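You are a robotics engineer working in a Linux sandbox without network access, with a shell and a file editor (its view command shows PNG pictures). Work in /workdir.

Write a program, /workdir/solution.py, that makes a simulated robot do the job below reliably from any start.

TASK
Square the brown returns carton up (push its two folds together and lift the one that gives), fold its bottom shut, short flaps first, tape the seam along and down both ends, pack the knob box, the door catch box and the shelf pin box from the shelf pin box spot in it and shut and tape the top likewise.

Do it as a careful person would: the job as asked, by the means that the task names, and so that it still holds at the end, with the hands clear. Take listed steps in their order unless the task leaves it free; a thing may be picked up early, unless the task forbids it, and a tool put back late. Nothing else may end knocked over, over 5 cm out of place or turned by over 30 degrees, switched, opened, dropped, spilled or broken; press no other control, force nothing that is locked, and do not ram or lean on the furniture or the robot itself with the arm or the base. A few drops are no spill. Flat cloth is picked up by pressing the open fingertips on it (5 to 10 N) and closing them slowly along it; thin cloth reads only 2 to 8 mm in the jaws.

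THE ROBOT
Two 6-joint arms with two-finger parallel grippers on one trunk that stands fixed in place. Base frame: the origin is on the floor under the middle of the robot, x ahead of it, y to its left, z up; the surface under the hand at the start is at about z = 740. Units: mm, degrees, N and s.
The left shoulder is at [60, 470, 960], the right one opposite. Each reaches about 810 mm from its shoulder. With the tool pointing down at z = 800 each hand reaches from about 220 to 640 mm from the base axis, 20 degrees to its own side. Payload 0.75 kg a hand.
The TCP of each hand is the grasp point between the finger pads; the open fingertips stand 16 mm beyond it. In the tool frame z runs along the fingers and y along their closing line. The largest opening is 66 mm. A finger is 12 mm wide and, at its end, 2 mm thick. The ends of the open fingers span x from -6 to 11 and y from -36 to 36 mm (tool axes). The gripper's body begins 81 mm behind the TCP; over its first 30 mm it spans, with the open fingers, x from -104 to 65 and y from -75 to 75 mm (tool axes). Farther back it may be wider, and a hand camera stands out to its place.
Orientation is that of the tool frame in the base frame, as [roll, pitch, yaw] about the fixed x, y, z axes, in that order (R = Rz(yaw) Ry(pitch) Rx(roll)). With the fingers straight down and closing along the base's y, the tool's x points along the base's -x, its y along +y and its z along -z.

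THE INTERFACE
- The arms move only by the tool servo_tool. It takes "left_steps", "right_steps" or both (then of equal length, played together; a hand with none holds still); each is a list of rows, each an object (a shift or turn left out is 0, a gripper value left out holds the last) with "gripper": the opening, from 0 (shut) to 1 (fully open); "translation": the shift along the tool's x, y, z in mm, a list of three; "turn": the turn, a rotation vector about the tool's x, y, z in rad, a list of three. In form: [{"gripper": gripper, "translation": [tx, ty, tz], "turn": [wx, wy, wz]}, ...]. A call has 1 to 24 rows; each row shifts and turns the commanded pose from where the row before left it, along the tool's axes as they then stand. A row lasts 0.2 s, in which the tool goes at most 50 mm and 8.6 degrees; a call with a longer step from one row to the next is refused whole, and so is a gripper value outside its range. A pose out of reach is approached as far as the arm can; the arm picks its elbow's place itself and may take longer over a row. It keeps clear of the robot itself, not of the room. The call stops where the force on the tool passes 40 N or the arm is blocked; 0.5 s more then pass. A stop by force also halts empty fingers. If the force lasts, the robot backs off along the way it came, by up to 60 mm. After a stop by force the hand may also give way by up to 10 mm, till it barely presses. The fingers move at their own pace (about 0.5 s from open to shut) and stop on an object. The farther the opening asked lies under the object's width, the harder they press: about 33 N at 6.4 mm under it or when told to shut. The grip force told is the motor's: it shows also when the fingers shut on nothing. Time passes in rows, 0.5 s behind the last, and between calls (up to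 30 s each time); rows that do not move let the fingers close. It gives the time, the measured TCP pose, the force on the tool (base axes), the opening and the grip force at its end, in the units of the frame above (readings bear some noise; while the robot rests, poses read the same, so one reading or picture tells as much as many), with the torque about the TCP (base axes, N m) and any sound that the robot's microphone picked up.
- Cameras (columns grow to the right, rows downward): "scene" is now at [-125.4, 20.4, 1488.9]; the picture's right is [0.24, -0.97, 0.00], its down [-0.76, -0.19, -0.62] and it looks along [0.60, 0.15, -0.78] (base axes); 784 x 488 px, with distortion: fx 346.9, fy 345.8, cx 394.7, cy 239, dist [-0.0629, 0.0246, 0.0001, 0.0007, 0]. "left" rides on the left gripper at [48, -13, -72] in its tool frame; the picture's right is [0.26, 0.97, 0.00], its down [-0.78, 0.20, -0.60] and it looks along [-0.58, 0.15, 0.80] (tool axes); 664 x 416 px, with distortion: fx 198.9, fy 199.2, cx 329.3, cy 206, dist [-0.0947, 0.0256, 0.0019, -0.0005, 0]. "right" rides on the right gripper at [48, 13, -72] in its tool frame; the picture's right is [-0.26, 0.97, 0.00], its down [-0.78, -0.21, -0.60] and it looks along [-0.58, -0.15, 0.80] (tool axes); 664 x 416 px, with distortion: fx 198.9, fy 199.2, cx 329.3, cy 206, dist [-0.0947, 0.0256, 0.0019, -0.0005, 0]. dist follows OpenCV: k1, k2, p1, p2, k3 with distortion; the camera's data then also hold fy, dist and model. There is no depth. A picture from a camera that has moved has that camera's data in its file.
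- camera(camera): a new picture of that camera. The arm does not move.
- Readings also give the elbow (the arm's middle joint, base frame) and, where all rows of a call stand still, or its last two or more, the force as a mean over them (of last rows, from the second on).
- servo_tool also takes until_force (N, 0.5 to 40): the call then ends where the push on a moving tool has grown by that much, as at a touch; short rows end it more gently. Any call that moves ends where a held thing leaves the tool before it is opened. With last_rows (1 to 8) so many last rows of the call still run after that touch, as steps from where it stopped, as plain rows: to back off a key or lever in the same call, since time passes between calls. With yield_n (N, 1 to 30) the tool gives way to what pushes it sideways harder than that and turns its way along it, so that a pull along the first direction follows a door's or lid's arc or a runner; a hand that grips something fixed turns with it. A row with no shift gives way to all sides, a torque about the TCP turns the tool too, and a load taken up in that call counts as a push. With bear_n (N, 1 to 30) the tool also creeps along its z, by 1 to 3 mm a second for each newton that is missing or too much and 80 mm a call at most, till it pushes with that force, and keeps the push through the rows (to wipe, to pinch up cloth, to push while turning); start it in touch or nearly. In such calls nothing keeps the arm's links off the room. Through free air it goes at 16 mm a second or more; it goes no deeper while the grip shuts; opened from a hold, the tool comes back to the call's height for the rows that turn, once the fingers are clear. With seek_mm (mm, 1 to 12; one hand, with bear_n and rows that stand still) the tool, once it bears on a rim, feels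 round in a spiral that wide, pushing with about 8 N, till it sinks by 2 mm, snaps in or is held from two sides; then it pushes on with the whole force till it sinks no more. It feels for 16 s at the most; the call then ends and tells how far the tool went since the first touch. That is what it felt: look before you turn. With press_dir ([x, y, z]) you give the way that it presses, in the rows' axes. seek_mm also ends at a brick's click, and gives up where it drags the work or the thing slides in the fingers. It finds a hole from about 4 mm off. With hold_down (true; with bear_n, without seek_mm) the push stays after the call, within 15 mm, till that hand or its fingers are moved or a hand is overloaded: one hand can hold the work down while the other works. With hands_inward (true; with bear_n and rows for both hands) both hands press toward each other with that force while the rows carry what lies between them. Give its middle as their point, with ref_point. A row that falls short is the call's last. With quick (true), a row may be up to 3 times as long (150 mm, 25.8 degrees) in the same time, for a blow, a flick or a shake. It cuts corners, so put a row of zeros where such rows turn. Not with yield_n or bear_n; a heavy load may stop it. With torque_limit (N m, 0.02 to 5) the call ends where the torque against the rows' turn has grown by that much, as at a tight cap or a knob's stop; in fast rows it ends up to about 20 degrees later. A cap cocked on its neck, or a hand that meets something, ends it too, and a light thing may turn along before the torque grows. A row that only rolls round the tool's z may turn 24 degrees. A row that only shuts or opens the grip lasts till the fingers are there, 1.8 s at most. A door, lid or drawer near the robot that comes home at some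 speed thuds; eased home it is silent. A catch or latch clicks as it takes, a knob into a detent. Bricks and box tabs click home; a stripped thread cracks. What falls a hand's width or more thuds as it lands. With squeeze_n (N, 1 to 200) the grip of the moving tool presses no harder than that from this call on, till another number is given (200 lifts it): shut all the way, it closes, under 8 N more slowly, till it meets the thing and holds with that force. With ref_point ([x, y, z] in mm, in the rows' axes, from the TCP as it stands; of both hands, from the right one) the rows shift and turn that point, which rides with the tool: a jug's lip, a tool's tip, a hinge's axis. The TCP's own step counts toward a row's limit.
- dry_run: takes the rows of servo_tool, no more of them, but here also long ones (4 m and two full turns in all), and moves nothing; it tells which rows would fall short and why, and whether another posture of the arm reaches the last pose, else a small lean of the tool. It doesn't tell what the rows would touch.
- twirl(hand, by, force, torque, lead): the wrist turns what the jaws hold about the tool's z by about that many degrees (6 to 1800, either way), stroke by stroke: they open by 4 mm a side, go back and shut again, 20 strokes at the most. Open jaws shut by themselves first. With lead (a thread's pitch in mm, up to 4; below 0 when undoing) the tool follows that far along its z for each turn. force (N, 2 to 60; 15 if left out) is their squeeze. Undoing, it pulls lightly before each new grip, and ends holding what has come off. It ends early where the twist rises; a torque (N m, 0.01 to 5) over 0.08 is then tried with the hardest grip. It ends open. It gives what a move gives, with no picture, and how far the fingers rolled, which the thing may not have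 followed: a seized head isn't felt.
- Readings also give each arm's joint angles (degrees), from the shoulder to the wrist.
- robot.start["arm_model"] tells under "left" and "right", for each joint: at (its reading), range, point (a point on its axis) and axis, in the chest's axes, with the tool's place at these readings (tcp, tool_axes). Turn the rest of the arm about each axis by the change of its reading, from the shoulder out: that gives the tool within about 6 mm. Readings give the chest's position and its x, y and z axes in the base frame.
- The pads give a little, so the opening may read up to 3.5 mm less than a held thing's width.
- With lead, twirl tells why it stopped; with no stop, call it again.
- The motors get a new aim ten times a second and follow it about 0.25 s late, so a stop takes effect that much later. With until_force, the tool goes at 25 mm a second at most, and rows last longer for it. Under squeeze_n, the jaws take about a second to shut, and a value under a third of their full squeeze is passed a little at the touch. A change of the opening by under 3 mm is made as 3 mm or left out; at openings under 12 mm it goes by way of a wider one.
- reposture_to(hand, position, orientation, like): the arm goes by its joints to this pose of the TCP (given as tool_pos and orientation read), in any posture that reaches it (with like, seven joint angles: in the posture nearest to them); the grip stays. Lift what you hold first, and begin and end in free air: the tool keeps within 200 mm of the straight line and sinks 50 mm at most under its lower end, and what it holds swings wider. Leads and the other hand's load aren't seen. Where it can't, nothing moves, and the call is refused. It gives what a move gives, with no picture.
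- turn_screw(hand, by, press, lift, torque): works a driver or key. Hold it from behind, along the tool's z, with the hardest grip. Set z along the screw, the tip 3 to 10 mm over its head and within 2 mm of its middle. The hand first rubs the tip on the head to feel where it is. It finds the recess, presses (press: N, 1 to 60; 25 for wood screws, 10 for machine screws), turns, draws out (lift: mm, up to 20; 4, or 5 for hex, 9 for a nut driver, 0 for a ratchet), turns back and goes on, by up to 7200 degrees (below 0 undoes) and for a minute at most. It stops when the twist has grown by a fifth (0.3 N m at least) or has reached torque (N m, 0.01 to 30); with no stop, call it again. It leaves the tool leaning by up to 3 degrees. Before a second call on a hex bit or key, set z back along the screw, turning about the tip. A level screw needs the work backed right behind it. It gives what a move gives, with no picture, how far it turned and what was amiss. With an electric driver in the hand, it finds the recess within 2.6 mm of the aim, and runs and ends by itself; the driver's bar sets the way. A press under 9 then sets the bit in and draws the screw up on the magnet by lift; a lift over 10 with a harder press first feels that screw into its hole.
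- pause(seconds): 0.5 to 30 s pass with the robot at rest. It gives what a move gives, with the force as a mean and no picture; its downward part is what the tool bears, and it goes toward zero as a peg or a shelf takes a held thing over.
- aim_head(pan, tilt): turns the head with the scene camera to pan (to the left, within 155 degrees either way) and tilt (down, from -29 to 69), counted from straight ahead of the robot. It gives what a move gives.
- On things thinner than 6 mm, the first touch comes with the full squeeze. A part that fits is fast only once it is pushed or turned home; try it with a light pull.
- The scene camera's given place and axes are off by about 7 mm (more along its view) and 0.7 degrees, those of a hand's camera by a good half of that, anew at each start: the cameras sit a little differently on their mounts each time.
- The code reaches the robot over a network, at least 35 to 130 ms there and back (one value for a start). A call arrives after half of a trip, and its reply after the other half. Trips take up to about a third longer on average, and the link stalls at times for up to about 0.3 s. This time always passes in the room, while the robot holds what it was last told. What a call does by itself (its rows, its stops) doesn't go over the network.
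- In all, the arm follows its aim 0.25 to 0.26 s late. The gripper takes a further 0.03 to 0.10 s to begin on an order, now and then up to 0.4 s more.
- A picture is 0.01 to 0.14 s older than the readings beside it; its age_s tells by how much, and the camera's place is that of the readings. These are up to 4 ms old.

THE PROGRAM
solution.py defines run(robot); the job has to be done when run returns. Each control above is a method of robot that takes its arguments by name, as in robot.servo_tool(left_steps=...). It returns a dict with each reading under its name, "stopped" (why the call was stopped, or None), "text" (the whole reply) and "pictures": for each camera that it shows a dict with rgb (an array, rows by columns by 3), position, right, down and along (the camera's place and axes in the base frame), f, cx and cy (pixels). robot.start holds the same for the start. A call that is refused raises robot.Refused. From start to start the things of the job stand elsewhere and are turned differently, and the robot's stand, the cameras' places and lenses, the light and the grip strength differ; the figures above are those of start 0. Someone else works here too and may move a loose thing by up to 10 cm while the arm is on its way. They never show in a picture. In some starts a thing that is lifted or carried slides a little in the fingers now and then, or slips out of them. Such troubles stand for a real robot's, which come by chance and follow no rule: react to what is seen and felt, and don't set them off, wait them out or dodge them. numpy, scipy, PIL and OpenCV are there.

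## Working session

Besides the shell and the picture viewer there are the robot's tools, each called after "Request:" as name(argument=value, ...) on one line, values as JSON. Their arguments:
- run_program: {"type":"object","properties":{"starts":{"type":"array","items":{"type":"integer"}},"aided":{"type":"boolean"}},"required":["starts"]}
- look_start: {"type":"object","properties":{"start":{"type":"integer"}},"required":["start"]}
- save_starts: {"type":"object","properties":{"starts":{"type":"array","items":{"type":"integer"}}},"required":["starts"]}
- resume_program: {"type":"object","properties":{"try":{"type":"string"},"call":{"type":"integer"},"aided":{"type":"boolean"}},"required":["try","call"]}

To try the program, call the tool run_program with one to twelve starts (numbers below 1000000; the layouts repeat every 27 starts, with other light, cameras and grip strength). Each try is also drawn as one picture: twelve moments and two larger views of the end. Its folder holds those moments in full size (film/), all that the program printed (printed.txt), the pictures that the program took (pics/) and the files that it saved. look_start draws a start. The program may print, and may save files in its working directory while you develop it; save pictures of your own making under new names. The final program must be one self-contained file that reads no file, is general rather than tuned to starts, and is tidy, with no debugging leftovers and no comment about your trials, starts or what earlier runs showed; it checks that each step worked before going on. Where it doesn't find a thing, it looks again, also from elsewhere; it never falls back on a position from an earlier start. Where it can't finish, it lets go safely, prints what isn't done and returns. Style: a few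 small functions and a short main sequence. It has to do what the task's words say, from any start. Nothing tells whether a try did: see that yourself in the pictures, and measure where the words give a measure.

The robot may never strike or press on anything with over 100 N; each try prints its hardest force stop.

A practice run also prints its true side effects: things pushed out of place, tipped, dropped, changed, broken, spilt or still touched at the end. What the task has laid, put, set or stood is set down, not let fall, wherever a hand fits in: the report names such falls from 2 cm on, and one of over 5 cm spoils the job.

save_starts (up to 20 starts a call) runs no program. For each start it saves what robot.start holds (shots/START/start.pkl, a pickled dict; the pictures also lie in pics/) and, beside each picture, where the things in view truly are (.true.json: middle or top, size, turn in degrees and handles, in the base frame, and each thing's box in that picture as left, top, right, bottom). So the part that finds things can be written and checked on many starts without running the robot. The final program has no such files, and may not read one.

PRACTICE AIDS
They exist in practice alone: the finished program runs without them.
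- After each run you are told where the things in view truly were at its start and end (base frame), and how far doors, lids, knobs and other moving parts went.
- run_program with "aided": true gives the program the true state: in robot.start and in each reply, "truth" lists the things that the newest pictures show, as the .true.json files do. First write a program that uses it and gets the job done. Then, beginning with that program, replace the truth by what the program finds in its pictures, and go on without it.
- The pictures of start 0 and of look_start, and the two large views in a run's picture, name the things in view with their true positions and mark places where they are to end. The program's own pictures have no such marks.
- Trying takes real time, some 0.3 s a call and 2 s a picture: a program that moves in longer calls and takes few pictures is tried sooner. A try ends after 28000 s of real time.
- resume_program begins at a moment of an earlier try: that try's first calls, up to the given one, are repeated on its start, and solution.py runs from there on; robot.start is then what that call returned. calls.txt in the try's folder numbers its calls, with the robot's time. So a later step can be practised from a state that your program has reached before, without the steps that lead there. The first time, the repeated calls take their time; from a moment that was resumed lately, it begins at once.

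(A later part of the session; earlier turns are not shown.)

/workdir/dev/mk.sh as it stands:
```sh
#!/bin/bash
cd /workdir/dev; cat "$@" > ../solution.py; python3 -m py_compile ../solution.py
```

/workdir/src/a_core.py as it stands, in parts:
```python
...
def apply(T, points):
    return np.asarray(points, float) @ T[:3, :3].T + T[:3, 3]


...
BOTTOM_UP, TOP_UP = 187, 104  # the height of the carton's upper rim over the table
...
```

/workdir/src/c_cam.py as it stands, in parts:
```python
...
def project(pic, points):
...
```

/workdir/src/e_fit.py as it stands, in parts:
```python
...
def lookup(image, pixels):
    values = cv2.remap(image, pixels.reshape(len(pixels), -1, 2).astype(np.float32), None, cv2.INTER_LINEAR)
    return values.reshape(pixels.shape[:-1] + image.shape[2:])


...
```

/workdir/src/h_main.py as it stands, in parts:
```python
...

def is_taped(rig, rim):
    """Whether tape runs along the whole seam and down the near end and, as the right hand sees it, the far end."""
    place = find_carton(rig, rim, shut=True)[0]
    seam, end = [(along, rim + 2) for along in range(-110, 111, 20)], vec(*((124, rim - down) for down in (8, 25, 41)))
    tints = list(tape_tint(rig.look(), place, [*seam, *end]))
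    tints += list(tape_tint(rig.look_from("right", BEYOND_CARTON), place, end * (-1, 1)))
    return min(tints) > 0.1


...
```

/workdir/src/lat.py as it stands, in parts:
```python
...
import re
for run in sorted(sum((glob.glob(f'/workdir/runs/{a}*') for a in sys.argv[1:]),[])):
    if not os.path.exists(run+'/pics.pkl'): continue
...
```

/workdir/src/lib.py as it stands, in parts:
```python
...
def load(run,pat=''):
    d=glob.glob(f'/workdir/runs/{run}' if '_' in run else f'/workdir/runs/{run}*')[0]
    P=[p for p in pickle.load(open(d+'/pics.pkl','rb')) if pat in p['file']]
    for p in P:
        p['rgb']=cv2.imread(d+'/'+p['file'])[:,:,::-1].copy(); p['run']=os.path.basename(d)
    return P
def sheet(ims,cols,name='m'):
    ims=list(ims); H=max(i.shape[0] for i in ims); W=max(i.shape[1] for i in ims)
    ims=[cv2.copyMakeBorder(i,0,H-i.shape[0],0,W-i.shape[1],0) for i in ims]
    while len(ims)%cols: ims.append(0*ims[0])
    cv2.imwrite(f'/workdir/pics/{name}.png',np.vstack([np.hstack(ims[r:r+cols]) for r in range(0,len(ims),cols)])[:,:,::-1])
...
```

View /workdir/pics/m.png

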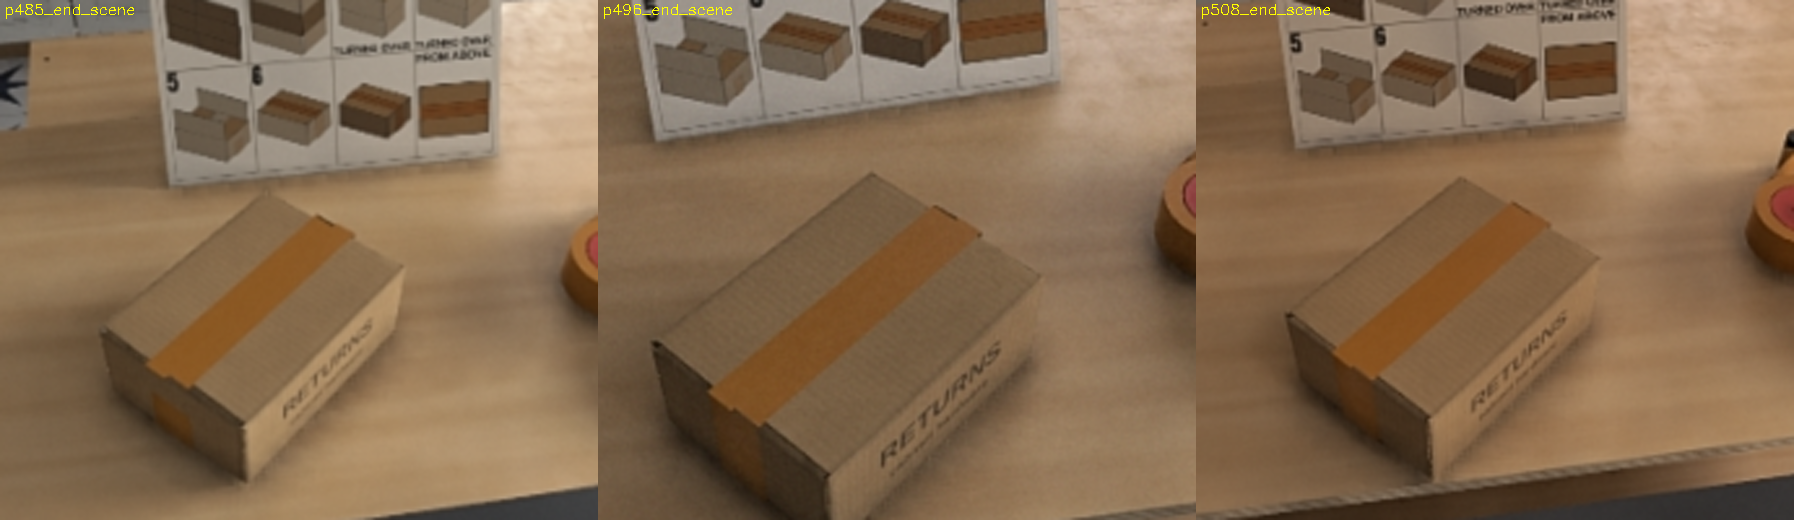

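View /workdir/runs/054_start0/film.png

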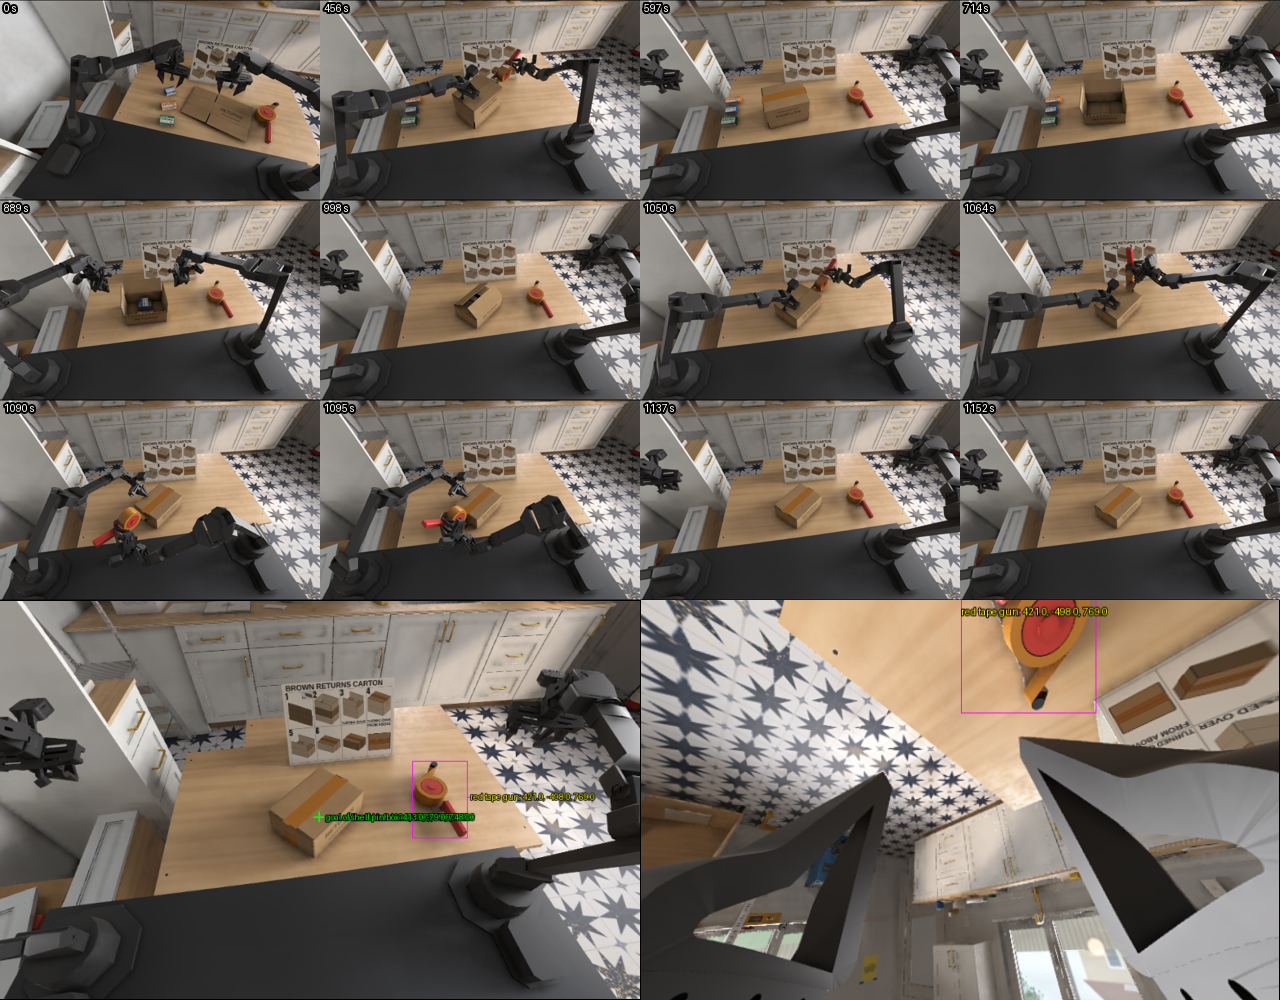

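```bash
cd /workdir/src; cat > tape.py <<'E'
from lib import *
rows=[]
def unroll(p,P,a,z):
    v=np.arange(-75,76,1.); pts=np.stack(np.broadcast_arrays(a[None,:],v[:,None],z[None,:]),-1)
    return lookup(p['rgb'],project(p,apply(P,pts)))
for run in sorted(sum((glob.glob(f'/workdir/runs/{a}*') for a in sys.argv[1:]),[])):
    if not os.path.exists(run+'/pics.pkl'): continue
    A=load(os.path.basename(run),'_tape')
    for i,p in enumerate(A):
        if 'is_taped' in p['why'] and p['camera']=='right':
            P=[q for q in A[:i] if 'fits' in q][-1]['fits'][-1][4][0]; s=A[i-1]; rim=BOTTOM_UP if p['step']=='tape1' else TOP_UP
            Q=p['fits'][-1][4][0] if 'fits' in p else P
            d=np.arange(-10,80.); a=np.arange(-135,136.)
            ims=[unroll(p,Q,0*d-124,rim-d[::-1]),unroll(s,P,a,0*a+rim+2),unroll(s,P,0*d+124,rim-d)]
            ims=[np.clip(im*(110/im.mean()),0,255).astype(np.uint8) for im in ims]
            for k in (0,17,33,50): ims[0][:12,79-k]=ims[2][:12,10+k]=(0,255,0)
            for k in (15,255): ims[1][:12,k]=(0,255,0)
            im=np.hstack([cv2.copyMakeBorder(x,0,3,0,3,0) for x in ims]); cv2.putText(im,run[14:]+' '+p['step'],(120,30),0,.45,(0,0,0),1); rows.append(im)
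sheet(rows,3)
E
./py tape.py 054 050_start19
```

```text
(no output)
```

View /workdir/pics/m.png

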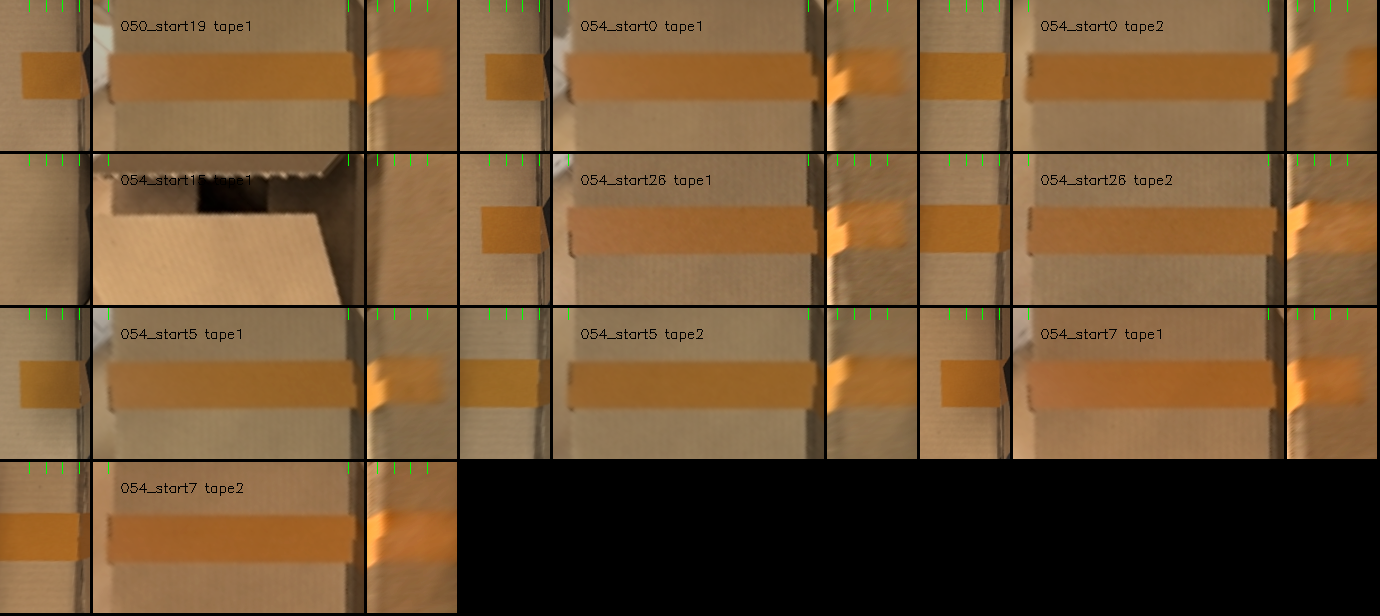

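```bash
cd /workdir/src; wc -l *.py; cat mk.sh; cat a_core.py b_motion.py
```

```text
  170 a_core.py
  177 b_motion.py
   39 c_cam.py
   79 d_survey.py
   35 dry.py
  151 e_fit.py
   23 ed.py
  130 f_find.py
  389 g_steps.py
  117 h_main.py
   10 lat.py
   55 lib.py
   11 rolls.py
   32 smoke.py
    1 t1.py
   31 t_dry.py
   19 tape.py
    9 x_log.py
   25 x_truth.py
   96 y_dev.py
    5 z1.py
 1604 total
#!/bin/bash
# mk.sh "python lines" [extra files]
cd /workdir/src; { cat [a-h]_*.py "${@:2}" y_dev.py; echo -e "$1"; } > ../solution.py; python3 -m py_compile ../solution.py
from collections import namedtuple
from contextlib import suppress
from itertools import combinations

import cv2
import numpy as np
from scipy.optimize import least_squares
from scipy.spatial.transform import Rotation

X, Y, Z = np.eye(3)
HANDS = ("left", "right")
CAMERAS = HANDS + ("scene",)
HEAD = {"pan": -8, "tilt": 50}
Sighting = namedtuple("Sighting", "shape place bends score support")


def vec(*values):
    return np.array(values, float)


def unit(v):
    return np.asarray(v, float) / np.linalg.norm(v)


def turn(rotvec):
    return cv2.Rodrigues(np.asarray(rotvec, float))[0]


def rot(axis, degrees):
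    return turn(unit(axis) * np.radians(degrees))


def rotvec(matrix):
    return Rotation.from_matrix(matrix).as_rotvec()


def pose(position=(0, 0, 0), axes=np.eye(3)):
    out = np.eye(4)
    out[:3, :3], out[:3, 3] = axes, position
    return out


def inv(T):
    return np.linalg.inv(T)


def apply(T, points):
    return np.asarray(points, float) @ T[:3, :3].T + T[:3, 3]


def axes(z, y):
    """Tool axes with the fingers along z and closing, as nearly as can be, along y."""
    z = unit(z)
    y = unit(y - np.dot(y, z) * z)
    return np.column_stack([np.cross(y, z), y, z])


def shifted(T, shift):
    return pose(T[:3, 3] + shift, T[:3, :3])


def raised(T, height):
    return shifted(T, max(height - T[2, 3], 0) * Z)


def between(A, B, share):
    spin = rotvec(A[:3, :3].T @ B[:3, :3])
    return pose(A[:3, 3] + share * (B[:3, 3] - A[:3, 3]), A[:3, :3] @ turn(share * spin))


def gap(A, B):
    """Distance (mm) and angle (degrees) between two poses."""
    return np.linalg.norm(A[:3, 3] - B[:3, 3]), np.degrees(np.linalg.norm(rotvec(A[:3, :3].T @ B[:3, :3])))


def is_near(A, B, distance, angle):
    return np.all(np.less(gap(A, B), (distance, angle)))


def tip(point, R, aside=0):
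    """The tool pose with axes R that puts the ends of the fingers at this point."""
    return pose(point - R @ vec(2, aside, 16), R)


def placed(x, y, yaw):
    return pose((x, y, TABLE), rot(Z, yaw))


DOWN = axes(-Z, Y)
TABLE = 740
BOXES = {"knob box": (85, 55, 38), "door catch box": (100, 45, 30), "shelf pin box": (70, 50, 34)}
HUES = {"knob box": (135, 35), "door catch box": (19, 8), "shelf pin box": (222, 25), "tape gun": (0, 9)}
BOTTOM_UP, TOP_UP = 187, 104  # the height of the carton's upper rim over the table
TURNED_HEIGHTS = {0: 118, -90: 88, -180: 71, -270: 88}  # of its middle, by how far it is rolled from bottom up
HUB, ROLLER = vec(36, 8, 24.5), vec(141, -50, 0)
GUN_GRASP = tip(vec(-45, -17, -7), rot(Z, 180) @ DOWN)

# Where things are brought to be worked on, chosen by the arms' reach.
SLOTS = [placed(x, 355, 90) for x in (375, 460, 545)]
SQUARING_PLACE, TURNING_PLACE, TAPING_PLACE = placed(395, 100, 90), placed(400, 10, 90), placed(405, -78, 131)
# The boxes' places in the carton: in its middle, clear of the short flaps' swing.
PACKING = dict(zip(BOXES, (pose((0, -37, 9), rot(X, -8)), pose((0, 37, 9), rot(X, 8)), pose((0, -27, 45), rot(Z, 90)))))

LINKS = (vec(0, 0, 0), vec(59.5, 0, 300), vec(0, 0, 200), vec(0, 0, 100), vec(0, 0, 104.7), vec(0, 0, 95))
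LOW, HIGH = vec(-175, -104, 2, -175, -105, -175), vec(175, 70, 178, 175, 126, 175)
PLAY = vec(0.2, 1.05, 0.55, 0.2, 0.32, 0.26)  # degrees by which each joint trails its aim
SAG = vec(0, 2.4, 1.8, 5, 2.5, 0)  # degrees per metre of the hand's lever
GIVE = vec(0.38, 0.28, 0.18, 0.63, 0.3, 2.5)  # degrees per N m
FINGERTIPS = vec(0, 0, 12)
REST = {"left": vec(0, -22, 112, 0, 70, 0), "right": vec(-25, -22, 112, 0, 70, 0)}
OVER_CARTON, BEYOND_CARTON = vec(45, 26, 71, 12, 71, 118), vec(9, 39, 71, 60, 74, 124)
GUN_WAY = [vec(-25, 10, 90, 75, 70, 130), vec(-10, 0, 100, 60, 20, 120), vec(-10, -5, 100, 0, 20, 100)]
WRIST_BACK = vec(-10, -5, 100, 0, -20, 100)  # taping needs the wrist bent the other way


def side(hand):
    return 1 if hand == "left" else -1


def shoulder(hand):
    return vec(60, 470 * side(hand), 960)


def chain(hand, q):
    """The tool's pose, and a point on each joint's axis with that axis, at joint angles q."""
    roll = -side(hand) * Z
    p, R, points, dirs = shoulder(hand), np.eye(3), [], []
    for angle, axis, link in zip(q, (roll, Y, Y, roll, Y, roll), LINKS):
        points.append(p)
        dirs.append(R @ axis)
        R = R @ rot(axis, angle)
        p = p + R @ link
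    return pose(p, R), np.array(points), np.array(dirs)


def postures(hand, T):
    """Both sets of joint angles (wrist bent either way) that reach T; none if it is too far."""
    w = T[:3, 3] - 199.7 * T[:3, 2] - shoulder(hand)
    upper, crook = np.hypot(59.5, 300), np.arctan2(59.5, 300)
    c = (w @ w - upper ** 2 - 300 ** 2) / (600 * upper)
    if abs(c) > 1:
        return []
    bend, swing = np.arccos(c), np.arctan2(w[1], w[0])
    lift = np.arctan2(np.hypot(w[0], w[1]), w[2]) - np.arctan2(300 * np.sin(bend), upper + 300 * c) - crook
    M = (turn(swing * Z) @ turn((lift + bend + crook) * Y)).T @ T[:3, :3]
    k = -side(hand)
    return [np.degrees([k * swing, lift, bend + crook, k * np.arctan2(s * M[1, 2], s * M[0, 2]),
                        s * np.arccos(np.clip(M[2, 2], -1, 1)), k * np.arctan2(s * M[2, 1], -s * M[2, 0])])
            for s in (1, -1)]


def room(q):
    """Degrees left to the nearest joint limit."""
    return min((q - LOW).min(), (HIGH - q).min())


def levers(hand, q):
    """The lever (m) that the hand's weight has about each joint."""
    _, points, dirs = chain(hand, q)
    return np.einsum("ij,ij->i", dirs, np.cross(points[5] - points, -Z)) / 1000


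def read_pose(reply, hand):
    return pose(reply[hand + "_tool_pos"],
                Rotation.from_euler("xyz", reply[hand + "_orientation"], degrees=True).as_matrix())


def read_joints(reply, hand):
    return np.delete(np.array(reply[hand + "_joint angles"], float), 2)



class Trouble(Exception):
    """Something did not go as planned; the step may be tried again."""


def within_reach(hand, T):
    """T, leaned about the fingertips by a few degrees where the arm would otherwise be stretched straight."""
    wrist = apply(T, -199.7 * Z) - shoulder(hand)
    axis = np.cross(T[:3, 2], unit(wrist))
    lean = np.clip(np.degrees((np.linalg.norm(wrist) - 590) / 216 / np.linalg.norm(axis)), 0, 12)
    return tip(apply(T, (2, 0, 16)), rot(axis, lean) @ T[:3, :3])


def nearest_posture(hand, T, q):
    options = [p for p in postures(hand, T) if room(p) > 1 and np.abs(p - q).max() < 100]
    if not options:
        raise Trouble(f"the {hand} hand cannot reach {T[:3, 3].round()}")
    return min(options, key=lambda p: np.abs(p - q).sum())


def posture(hand, T, bend=0):
    """The joint angles for T with the wrist bent the usual way (0) or the other (1)."""
    options = postures(hand, within_reach(hand, T))
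    return nearest_posture(hand, within_reach(hand, T), options[bend] if options else 0)


class Arm:
    """Turns wanted joint angles into aims for the servo, allowing for the joints' offsets, sag, play and give."""

    def __init__(self, hand, reply):
        self.hand, self.offsets = hand, np.zeros(6)
        self.restart(reply)

    def restart(self, reply):
        self.q, self.lag = read_joints(reply, self.hand) + self.offsets, np.zeros(6)
        self.bearing = FINGERTIPS  # the point of the tool that pushes
        self.steer(self.q, np.zeros(3))

    def steer(self, q, push):
        T, points, dirs = chain(self.hand, q)
        give = GIVE * np.einsum("ij,ij->i", dirs, np.cross(apply(T, self.bearing) - points, push)) / 1000
        self.lag = np.clip(self.lag + (q - self.q) / 0.25, -1, 1)
        self.aim = chain(self.hand, q - self.offsets + PLAY * self.lag - SAG * levers(self.hand, q) + give)[0]
        self.q, self.wanted, self.push = q, T, push
        return self.aim


def leg(hand, q, goal, count):
    """Joint angles on the way to a goal: in a straight line to a pose, joint by joint to joint angles."""
    if np.ndim(goal) == 1:
        return list(np.linspace(q, goal, count + 1)[1:])
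    start, way = chain(hand, q)[0], [q]
    for share in np.linspace(0, 1, count + 1)[1:]:
        way.append(nearest_posture(hand, within_reach(hand, between(start, goal, share)), way[-1]))
    return way[1:]


def rows_needed(hand, q, goal, speed, spin):
    poses = [chain(hand, p)[0] for p in np.linspace(q, goal, 9)] if np.ndim(goal) == 1 else [chain(hand, q)[0], goal]
    steps = np.array([gap(a, b) for a, b in zip(poses, poses[1:])])
    return int(len(steps) * (steps / (0.2 * speed, 0.2 * spin)).max()) + 1


def servo_rows(aims):
    """Rows that lead the hands together through their lists of aims, none of them too long."""
    rows = {hand: [] for hand in aims}
    for pairs in zip(*(zip(way, way[1:]) for way in aims.values())):
        shares = np.linspace(0, 1, 2 + int(max(np.divide(gap(*pair), (49, 8.5)).max() for pair in pairs)))
        for hand, pair in zip(aims, pairs):
            for a, b in zip(shares, shares[1:]):
                step = inv(between(*pair, a)) @ between(*pair, b)
                rows[hand].append({"translation": step[:3, 3].tolist(), "turn": rotvec(step[:3, :3]).tolist()})
    return rows


class Rig:
    """The robot, with what has been measured about its arms and cameras."""

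    def __init__(self, robot):
        self.robot, self.reply = robot, robot.start
        self.arms = {hand: Arm(hand, robot.start) for hand in HANDS}
        self.mounts = {hand: inv(read_pose(robot.start, hand)) @ told_pose(robot.start["pictures"][hand])
                       for hand in HANDS}
        self.camera_errors = {camera: np.eye(4) for camera in CAMERAS}
        self.agreement = 0  # the share of the survey's rays that meet
        self.carton = None  # its latest sighting
        self.put_down = {}  # for each hand that carries something, how to be rid of it
        self.gun_home = None  # where the tape gun belongs, while it is away from there
        self.packed = []  # the boxes that have been let go in the carton

    def call(self, name, **arguments):
        try:
            reply = getattr(self.robot, name)(**arguments)
        except self.robot.Refused as refusal:
            raise Trouble(f"{name} was refused: {refusal}") from refusal
        if "left_tool_pos" in reply:
            self.reply = reply
        return reply

    def at(self, hand):
        return chain(hand, read_joints(self.reply, hand) + self.arms[hand].offsets)[0]

    def width(self, hand):
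        return self.reply[hand + "_grip_width"]

    def look(self, camera="scene"):
        pic = dict(self.call("camera", camera=camera)["pictures"][camera], camera=camera)
        pic["told"] = told_pose(pic)
        if camera in HANDS:
            pic["mount"] = self.mounts[camera]
            pic["joints"] = nearest_posture(camera, pic["told"] @ inv(pic["mount"]), self.arms[camera].q)
        pic["pose"] = true_pose(pic, self.arms[camera].offsets if camera in HANDS else 0, self.camera_errors[camera])
        return pic

    def look_from(self, hand, q):
        """Take a picture with a hand's camera at these joint angles, and come back to rest."""
        self.go({hand: q}, speed=215, spin=36, grip=1, settle=1)
        pic = self.look(hand)
        self.rest(hand)
        return pic

    def go(self, goals, speed=150, spin=30, grip=None, push=None, settle=0, **options):
        """Lead each hand through its goal or list of goals, while its push changes evenly to the one given."""
        goals = {hand: goal if isinstance(goal, list) else [goal] for hand, goal in goals.items()}
        ways = {hand: [self.arms[hand].q] for hand in goals}
        for stage in zip(*goals.values()):
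            count = max(rows_needed(hand, ways[hand][-1], goal, speed, spin) for hand, goal in zip(goals, stage))
            for hand, goal in zip(goals, stage):
                ways[hand] += leg(hand, ways[hand][-1], goal, count)
        aims = {}
        for hand, way in ways.items():
            arm = self.arms[hand]
            pushes = np.linspace(arm.push, (push or {}).get(hand, arm.push), len(way))
            aims[hand] = [arm.steer(q, force) for q, force in zip(way, pushes)] + settle * [arm.aim]
        rows = servo_rows(aims)
        for hand in rows if grip is not None else ():
            rows[hand][0]["gripper"] = grip[hand] if isinstance(grip, dict) else grip
        self.play(rows, options)
        for hand in goals:
            if not is_near(self.at(hand), self.arms[hand].wanted, 75, 20):
                raise Trouble(f"the {hand} hand has not followed")

    def play(self, rows, options):
        for first in range(0, max(map(len, rows.values())), 24):
            steps = {hand + "_steps": some[first:first + 24] for hand, some in rows.items()}
            stopped = self.call("servo_tool", **steps, **options)["stopped"]
            if stopped:
                raise Trouble(stopped)

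    def nudge(self, shifts, **how):
        """Shift the hands from where they are wanted now, and stop pushing."""
        self.go({hand: shifted(self.arms[hand].wanted, shift) for hand, shift in shifts.items()},
                push=dict.fromkeys(shifts, np.zeros(3)), **how)

    def stay(self, *hands, **how):
        """Change the grip or the push without moving."""
        self.go({hand: self.arms[hand].q for hand in hands}, **{"settle": 2, **how})

    def anchor(self, hand, q):
        """Send the arm to these joint angles outright, since servo rows only tell it by how much its aim changes."""
        aim = self.arms[hand].steer(q, self.arms[hand].push)
        self.call("reposture_to", hand=hand, position=aim[:3, 3].tolist(), like=np.insert(q, 2, 0).tolist(),
                  orientation=Rotation.from_matrix(aim[:3, :3]).as_euler("xyz", degrees=True).tolist())

    def hover(self, goals, height, grip=None):
        """Swing the hands to this height over their goals."""
        self.go({hand: posture(hand, raised(T, height)) for hand, T in goals.items()}, speed=215, spin=36, grip=grip,
                settle=1)

    def rest(self, *hands, height=0):
        """Lift the hands to this height and swing them out of the head camera's view."""
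        self.go({hand: [raised(self.arms[hand].wanted, height), REST[hand]] for hand in hands}, speed=215, spin=36,
                push=dict.fromkeys(hands, np.zeros(3)))
        for hand in hands:
            if not is_near(self.at(hand), self.arms[hand].wanted, 11, 3):
                self.anchor(hand, REST[hand])
```

```bash
cd /workdir/src; cat g_steps.py
```

```text
def leaning(toward, degrees):
    """Axes of a tool that points down with its body leaning toward a direction (or away, below 0)."""
    return axes(-Z, np.cross(Z, toward)) @ rot(Y, degrees)


def reaching(hand, point):
    """A tool pose for touching a point from above, leaning as far as the arm's reach needs."""
    away = (point - shoulder(hand)) * (1, 1, 0)
    return tip(point, leaning(away, -np.interp(np.linalg.norm(away), (480, 680), (10, 45))))


def outward(hand, degrees):
    """Axes of a tool that leans to its own side, with its bulkier side down."""
    return leaning(side(hand) * Y, degrees)


def by_hand(stages):
    return {hand: [stage[hand] for stage in stages] for hand in stages[0]}


def come_down(rig, goals, height, grip, check=confirm_carton):
    """Swing the hands over their goals, see that the thing is still there, and lower them."""
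    rig.hover(goals, height, grip)
    check(rig)
    rig.go(goals, speed=110)


def drag(rig, spots, place, goal, force, check=confirm_carton):
    """Press the shut fingers on spots of a thing (in its own frame) and slide it to the goal."""
    def touches(at):
        return {hand: reaching(hand, apply(at, spot)) for hand, spot in spots.items()}

    height = TABLE + 90 + max(spot[2] for spot in spots.values())
    come_down(rig, {hand: shifted(T, 12 * Z) for hand, T in touches(place).items()}, height, 0, check)
    rig.go(touches(place), speed=30)
    rig.stay(*spots, push=dict.fromkeys(spots, -force * Z))
    rig.go(by_hand([touches(between(place, goal, share)) for share in np.linspace(0, 1, 7)[1:]]), speed=90, settle=2)
    rig.rest(*spots, height=height)


def box_grasp(name, place):
    """The left hand's pose for holding a box by its long sides, leaning a little toward the shoulder."""
    away = X * np.sign(place[:3, 0] @ (place[:3, 3] - shoulder("left")))
    return place @ tip((BOXES[name][2] - 18) * Z, leaning(away, -12))


def pick_box(rig, name, place):
    rig.hover({"left": box_grasp(name, place)}, 850, grip=1)
    rig.go({"left": shifted(box_grasp(name, place), 50 * Z)}, speed=110, settle=1)
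    place = confirm_box(rig, name, place)
    grasp = box_grasp(name, place)
    rig.go({"left": [shifted(grasp, 35 * Z), grasp]}, speed=60)
    rig.stay("left", grip=0, squeeze_n=14, settle=4)
    if not BOXES[name][2] - 5 < rig.width("left") < BOXES[name][1] + 7:
        rig.stay("left", grip=1)
        raise Trouble(f"the {name} is not in the hand")
    rig.put_down["left"] = lambda: set_box(rig, name, place)
    rig.nudge({"left": 48 * Z}, speed=80)


def set_box(rig, name, goal, height=815):
    """Carry the held box at this height, set it down on the goal and lift the fingers clear of it."""
    release = box_grasp(name, goal)
    rig.go({"left": [raised(rig.arms["left"].wanted, height), raised(release, height)]}, speed=130, settle=2)
    rig.go({"left": shifted(release, 15 * Z)}, speed=90)
    rig.go({"left": release}, speed=30)
    rig.stay("left", grip=min(rig.width("left") + 7, 66) / 66)
    del rig.put_down["left"]
    rig.nudge({"left": -35 * release[:3, 2]}, speed=60)


def clear_table(rig):
    """Line the boxes up at the table's left end, to make room for the carton."""
    for _ in range(6):
        places = {name: find_box(rig, name) for name in BOXES}
        astray = [name for name in BOXES if not is_parked(places[name])]
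        if not astray:
            return
        name = min(astray, key=lambda name: np.linalg.norm(places[name][:3, 3] - shoulder("left")))
        place = places.pop(name)
        far = (place[:3, 3] - shoulder("left")) * (1, 1, 0)
        if np.linalg.norm(far) > 550:
            drag(rig, {"left": (0, 0, BOXES[name][2])}, place, shifted(place, 500 * unit(far) - far), 4,
                 lambda rig: confirm_box(rig, name, place))
        else:
            pick_box(rig, name, place)
            set_box(rig, name, max(SLOTS, key=lambda slot: min(gap(slot, other)[0] for other in places.values())))
            rig.rest("left", height=850)


def is_parked(place):
    return min(gap(place, slot)[0] for slot in SLOTS) < 20


def folds(sleeve, angle, spread=0, rise=0):
    """Tool poses at the sleeve's two folds when it is opened by this angle; the right jaws straddle theirs."""
    c, s = np.cos(np.radians(angle)), np.sin(np.radians(angle))
    left = vec(120 + spread, 0, 4.5 + max(spread - 5, 0) / 2)
    right = vec(-120 - (170 + spread) * c, 0, 4 + rise + (170 + spread) * s)
    return {"left": tip(apply(sleeve, left), rot(X, 15 * max(c, 0) - 45) @ DOWN, -2),
            "right": tip(apply(sleeve, right), rot(X, 25) @ DOWN, -12)}


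def squeeze(force, slope=0):
    return {hand: side(hand) * force * vec(0, -1, slope) for hand in HANDS}


def start_folds(rig, sleeve, rise):
    """Push the flat sleeve's folds together till one gives; if none does, lay it down again."""
    rig.stay(*HANDS, push=squeeze(7))
    rig.go(folds(sleeve, 12, 0, rise), speed=40, push=squeeze(8, 0.07))
    for force in (13, 19, 25):
        rig.stay(*HANDS, push=squeeze(force, 0.08))
        if has_buckled(rig, sleeve):
            return True
    rig.go(folds(sleeve, 2, 0, rise), speed=40, push=squeeze(6))
    rig.go(folds(sleeve, 2, 14, 8), speed=40, push=squeeze(0))
    rig.rest(*HANDS, height=850)
    return False


def open_sleeve(rig, sleeve, angle):
    """Keep pushing the two folds together and lift the right one till the walls stand upright."""
    for stage, force in ((20, 10), (30, 6), (45, 4), (60, 4), (75, 3), (90, 3)):
        if stage > angle:
            c, s = np.cos(np.radians(stage)), np.sin(np.radians(stage))
            moved = sleeve @ pose(((sleeve[1, 3] - TURNING_PLACE[1, 3]) * (c / np.cos(np.radians(angle)) - 1), 0, 0))
            rig.go(folds(moved, stage), speed=60, push=squeeze(force, 170 * s / (240 + 170 * c)))
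    return moved


def fetch_sleeve(rig):
    """Slide the flat sleeve to where both hands reach its folds; tell its place and by how much it is opened."""
    for _ in range(5):
        sleeve, angle = find_sleeve(rig)
        if angle > 12 or is_near(sleeve, SQUARING_PLACE, 25, 5):
            return sleeve, min(angle, 85) if angle > 8 else 2
        drag(rig, {"left": (95, 40, 6), "right": (-230, 0, 13)}, sleeve, SQUARING_PLACE, 6)
    raise Trouble("the carton does not stay where it is put")


def break_in_folds(rig, sleeve):
    """Lean the sleeve well past square for a while, so that it stays square when it springs back."""
    def lead(angle, press, spread=0):
        c, s = np.cos(np.radians(angle)), np.sin(np.radians(angle))
        rig.go({"right": folds(sleeve, angle, spread)["right"]}, speed=40,
               push={"right": press * vec(0, c, -s) + (press > 0) * vec(0, s, c)})

    lead(90, 10)
    rig.nudge({"left": vec(0, 25, 20)})
    rig.nudge({"left": vec(0, 150, 120)})
    for angle, press in ((100, 10), (110, 8), (120, 6), (130, 4), (139, 3)):
        lead(angle, press)
    rig.call("pause", seconds=3)
    for angle in (125, 115, 105, 95, 85):
        lead(angle, 0, 0 if angle > 110 else 8)
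    lead(75, 0, 45)
    rig.rest(*HANDS, height=1000)


def square_up(rig):
    """A flat sleeve gives only to a push right on its creases, so the fingertip is tried at several heights."""
    for rise in (1, 3.5, -1.5):
        sleeve, angle = fetch_sleeve(rig)
        come_down(rig, folds(sleeve, angle, 14, 8), 830 + 170 * np.sin(np.radians(angle)), {"left": 0, "right": 24 / 66})
        rig.go(by_hand([folds(sleeve, angle, spread, rise - angle // 8) for spread in (5, -1)]), speed=30)
        if angle > 8 or start_folds(rig, sleeve, rise):
            break_in_folds(rig, open_sleeve(rig, sleeve, angle))
            return


def turn_over(rig, middle, goal, rolls):
    """Clamp the carton squarely by its end walls, roll it and set it down."""
    def clamp(at, roll, spread=0):
        R = at[:3, :3] @ rot(X, roll)
        tilts = {hand: rot(at[:3, 1], -side(hand) * np.interp(at[2, 3], (812, 915), (7, 0))) for hand in HANDS}
        return {hand: tip(apply(at, (side(hand) * (124 + spread), 0, 0)), tilts[hand] @ R @ leaning(side(hand) * X, 90))
                for hand in HANDS}

    come_down(rig, clamp(middle, rolls[0], 20), 960, grip=0.45)
    rig.go(clamp(middle, rolls[0]), speed=40)
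    rig.stay(*HANDS, push=squeeze(14))
    way = [clamp(raised(between(middle, goal, share), 915), np.interp(share, (0, 1), rolls))
           for share in np.linspace(0, 1, 7)]
    rig.go(by_hand(way + [clamp(shifted(goal, 12 * Z), rolls[1])]), speed=80)
    rig.go(clamp(goal, rolls[1]), speed=30)
    rig.nudge({hand: 16 * side(hand) * Y for hand in HANDS}, speed=40)
    rig.rest(*HANDS, height=990)


def stand_up(rig):
    sleeve, angle = find_sleeve(rig)
    turn_over(rig, sleeve @ pose((-85 * np.cos(np.radians(angle)), 0, 87)), shifted(TURNING_PLACE, 136 * Z), (-90, 0))


def tow(rig, place, rim, bend, goal):
    """Pinch the near long flap, which is bent in by so many degrees, and pull the carton to the goal."""
    pinch = pose((-30, 87, rim), rot(X, bend)) @ tip(58 * Z, leaning(X, -18))
    above = pinch @ pose((0, 0, -45))
    come_down(rig, {"right": place @ above}, TABLE + rim + 130, grip=0.8)
    rig.go({"right": place @ pinch}, speed=60)
    rig.stay("right", grip=0, squeeze_n=200, settle=4)
    rig.go({"right": [between(place, goal, share) @ pinch for share in np.linspace(0, 1, 7)[1:]]}, speed=80, spin=20)
    rig.stay("right", grip=0.8)
    rig.go({"right": goal @ above})
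    rig.rest("right", height=TABLE + rim + 130)


def slide(rig, rim, goal, slack=1, shut=False):
    """Bring the standing carton to the goal and tell where exactly it stands."""
    for _ in range(4):
        place, flaps = find_carton(rig, rim, shut)
        if is_near(place, goal, 11 * slack, 4 * slack):
            return place
        if shut:
            drag(rig, {"left": (85, 45, rim + 4), "right": (-85, -45, rim + 4)}, place, goal, 5)
        else:
            tow(rig, place, rim, flaps[0], goal)
    raise Trouble("the carton does not stay where it is put")


def bend_flaps(rig, place, rim, ways_out, tools, angle, radius, press):
    """Bend two opposite flaps in (or out, below 0) and hold them there, so that they spring back only part way.

    Tell which hands were kept from getting down that far.
    """
    def touches(a, clearance=4):
        c, s = np.cos(np.radians(a)), np.sin(np.radians(a))
        off = np.sign(angle) * clearance
        return {hand: tip(apply(place, out + unit(out) * (off * c - radius * s) + (rim + radius * c + off * s) * Z),
                          tools[hand]) for hand, out in ways_out.items()}

    come_down(rig, touches(0, 60 if angle > 0 else 25), 975, grip=0)
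    rig.go(by_hand([touches(a) for a in np.linspace(0, angle, 10)]), speed=55)
    rig.stay(*tools, push=dict.fromkeys(tools, -press * Z))
    rig.call("pause", seconds=10)
    kept_up = [hand for hand in tools if rig.at(hand)[2, 3] > rig.arms[hand].wanted[2, 3] + 15]
    rig.go(by_hand([touches(a) for a in np.linspace(angle, angle / 3, 5)]), speed=60,
           push=dict.fromkeys(tools, np.zeros(3)))
    rig.rest(*tools, height=TABLE + rim + 125)
    return kept_up


def splay_flaps(rig):
    """Bend the long top flaps a little outward, so that the hand finds its way between them."""
    bend_flaps(rig, slide(rig, TOP_UP, TURNING_PLACE), TOP_UP, {hand: -87 * side(hand) * Y for hand in HANDS},
               {hand: outward(hand, 35) for hand in HANDS}, -68, 60, 0)


def fold_short_flaps(rig, rim):
    """The hands only just fit between the long flaps; one that lands on a flap's edge tries again a little aside."""
    place, hands = slide(rig, rim, TURNING_PLACE), HANDS
    for aside in (0, -9, 9):
        hands = bend_flaps(rig, place @ pose(aside * Y), rim - 4, {hand: 122 * side(hand) * X for hand in hands},
                           {hand: outward(hand, 10) for hand in hands}, 154, 40, 0)
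        if not hands:
            return
    raise Trouble("a short flap does not go down")


def fold_long_flaps(rig, rim):
    place = slide(rig, rim, TAPING_PLACE)
    tools = {"left": place[:3, :3] @ leaning(1.1 * X - Y, 40), "right": place[:3, :3] @ leaning(-Y, -35)}
    bend_flaps(rig, place, rim, {hand: -87 * side(hand) * Y for hand in HANDS}, tools, 90, 58, 6)


def gun_roll(place, degrees):
    """The right hand's pose on the gun when that is rolled about the edge that it lies on."""
    edge = pose((141, -62, -29))
    return place @ edge @ pose(axes=rot(X, degrees)) @ inv(edge) @ GUN_GRASP


def handy(place, most, reach):
    """The gun's place, turned about its grasp to between 10 and most degrees off the arm and drawn within reach."""
    grasp = place @ GUN_GRASP
    away = (grasp[:3, 3] - shoulder("right")) * (1, 1, 0)
    angle = -np.degrees(np.arctan2(away @ place[:3, 1], away @ place[:3, 0]))
    grasp = shifted(grasp, min(0, reach - np.linalg.norm(away)) * unit(away))
    return grasp @ pose(axes=rot(Z, angle - np.clip(angle, 10, most))) @ inv(GUN_GRASP)


def take_gun(rig, place):
    """Grip the gun, slide it to where the arm can lift it, and roll it up so that it does not twist in the jaws."""
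    rig.hover({"right": handy(place, 180, 999) @ GUN_GRASP}, 870, grip=1)
    place = handy(confirm_gun(rig, place), 180, 999)
    rig.go({"right": [shifted(gun_roll(place, 0), 60 * Z), gun_roll(place, 0)]}, speed=80)
    rig.stay("right", grip=0, squeeze_n=200, settle=4)
    if abs(rig.width("right") - 22) > 5:
        rig.stay("right", grip=1)
        raise Trouble("the tape gun is not in the hand")
    rig.gun_home = place if rig.gun_home is None else rig.gun_home
    rig.put_down["right"] = lambda: put_gun(rig)
    rolls = [gun_roll(handy(place, 26, 335), a) for a in range(0, 56, 11)]
    rig.go({"right": rolls}, speed=80, spin=20, push={"right": 2.5 * Z})
    rig.go({"right": shifted(rolls[-1], 200 * Z)}, speed=100)
    rig.go({"right": GUN_WAY}, speed=200, spin=36)
    rig.anchor("right", WRIST_BACK)


def put_gun(rig):
    if rig.arms["right"].q[4] < 0:
        rig.go({"right": [vec(50, -10, 100, 0, -20, -10), WRIST_BACK]}, speed=200, spin=36, push={"right": 2.5 * Z})
        rig.anchor("right", GUN_WAY[-1])
        rig.go({"right": GUN_WAY[::-1]}, speed=200, spin=36)
    rolls = [gun_roll(handy(rig.gun_home, 26, 335), a) for a in range(55, -1, -11)]
    rig.go({"right": posture("right", shifted(rolls[0], 200 * Z))}, speed=200, spin=36, push={"right": 2.5 * Z})
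    rig.go({"right": shifted(rolls[0], 5 * Z)}, speed=100)
    rig.go({"right": rolls[1:] + [gun_roll(rig.gun_home, 0)]}, speed=80, spin=20, push={"right": np.zeros(3)})
    rig.stay("right", grip=1)
    del rig.put_down["right"]
    rig.gun_home = None
    rig.rest("right", height=900)


def tape_seam(rig, rim):
    """Hold the long flaps shut and run the gun's roller up one end, along the seam and down the other end."""
    def gun(along, height, pitch):
        R = rot(Y, pitch) @ rot(X, -90)
        return top @ pose(vec(along, 0, height) - R @ ROLLER, R) @ grasp

    def roll(along, height, pitch, forward, up, speed=40):
        rig.go({"right": gun(along, height, pitch)}, speed=speed, push={"right": forward * top[:3, 0] + up * Z})

    top = slide(rig, rim, TAPING_PLACE) @ pose((0, 0, rim + 2))
    gun_place = find_gun(rig)
    straddle = top @ tip(vec(40, 0, 5), leaning(-X, -35))
    come_down(rig, {"left": shifted(straddle, 60 * Z)}, straddle[2, 3] + 100, grip=1)
    rig.go({"left": straddle}, speed=40)
    rig.stay("left", push={"left": -14 * Z})
    take_gun(rig, gun_place)
    rig.carton = rig.carton._replace(bends=(0, 90, 90, 90, 90))
    top, grasp = confirm_carton(rig) @ pose((0, 0, rim + 2)), GUN_GRASP
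    rig.go({"right": posture("right", raised(gun(-165, 40, 60), 1090), 1)}, speed=200, spin=36)
    grasp = gun_in_hand(rig)
    rig.arms["right"].bearing = apply(inv(grasp), ROLLER)
    roll(-160, 20, 50, 0, 2, 90)
    roll(-152, -44, 30, 0, 2, 60)
    roll(-136, -44, 30, 11, 2)
    roll(-136, 0, 21, 11, 3.5, 25)
    roll(-148, 5, 25, 0, 2)
    roll(-146, 38, 55, 0, 2)
    roll(-112, 32, 100, 0, 2.5)
    roll(-112, 13, 100, 0, -7)
    roll(-112, 28, 100, 0, 2.5)
    roll(-95, 24, 100, 0, 2.5)
    roll(-95, 13, 100, 0, -7)
    roll(-70, 13, 100, 1.5, -7)
    side_hold = top @ tip(vec(25, -68, 5), leaning(Y - 0.45 * X, -42))
    rig.nudge({"left": 25 * top[:3, 0] + 50 * Z}, grip=0)
    rig.go({"left": [shifted(side_hold, 40 * top[:3, 0] + 45 * Z), shifted(side_hold, 35 * Z)]})
    rig.go({"left": side_hold}, speed=50)
    rig.stay("left", push={"left": -16 * Z})
    roll(114, 13, 102, 1.5, -7)
    rig.stay("left", push={"left": 4 * top[:3, 0] - 16 * Z})
    roll(128, 13, 108, 1.5, -2)
    roll(148, 15, 140, 0, 2)
    roll(150, -2, 164, 0, 2)
    roll(139, -2, 164, -11, 2)
    roll(139, -38, 154, -11, 0, 25)
    roll(152, -38, 140, 0, 2)
    roll(230, -32, 120, 0, 2.5)
    roll(200, 260 - rim, 125, 0, 2.5, 100)
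    rig.arms["right"].bearing = FINGERTIPS
    rig.nudge({"left": 50 * Z})
    rig.nudge({"left": vec(0, 300, 60)})
    rig.rest("left")
    put_gun(rig)


def turn_top_up(rig):
    roll, middle = find_turned_carton(rig)
    if roll == 0:
        middle = shifted(slide(rig, BOTTOM_UP, TURNING_PLACE, 1.7, shut=True), TURNED_HEIGHTS[0] * Z)
    if roll != -180:
        turn_over(rig, middle, shifted(TURNING_PLACE, (TURNED_HEIGHTS[-180] + 2) * Z),
                  (roll, -180) if roll > -180 else (-180, -90))


def pack(rig, name):
    place = slide(rig, TOP_UP, TURNING_PLACE, slack=1.7)
    box = find_box(rig, name)
    pick_box(rig, name, box)
    rig.nudge({"left": min(285 - box[1, 3], 0) * Y}, speed=110)  # away from the table's edge
    confirm_carton(rig)
    set_box(rig, name, place @ PACKING[name], 970)
    rig.packed.append(name)
    rig.rest("left", height=970)
```

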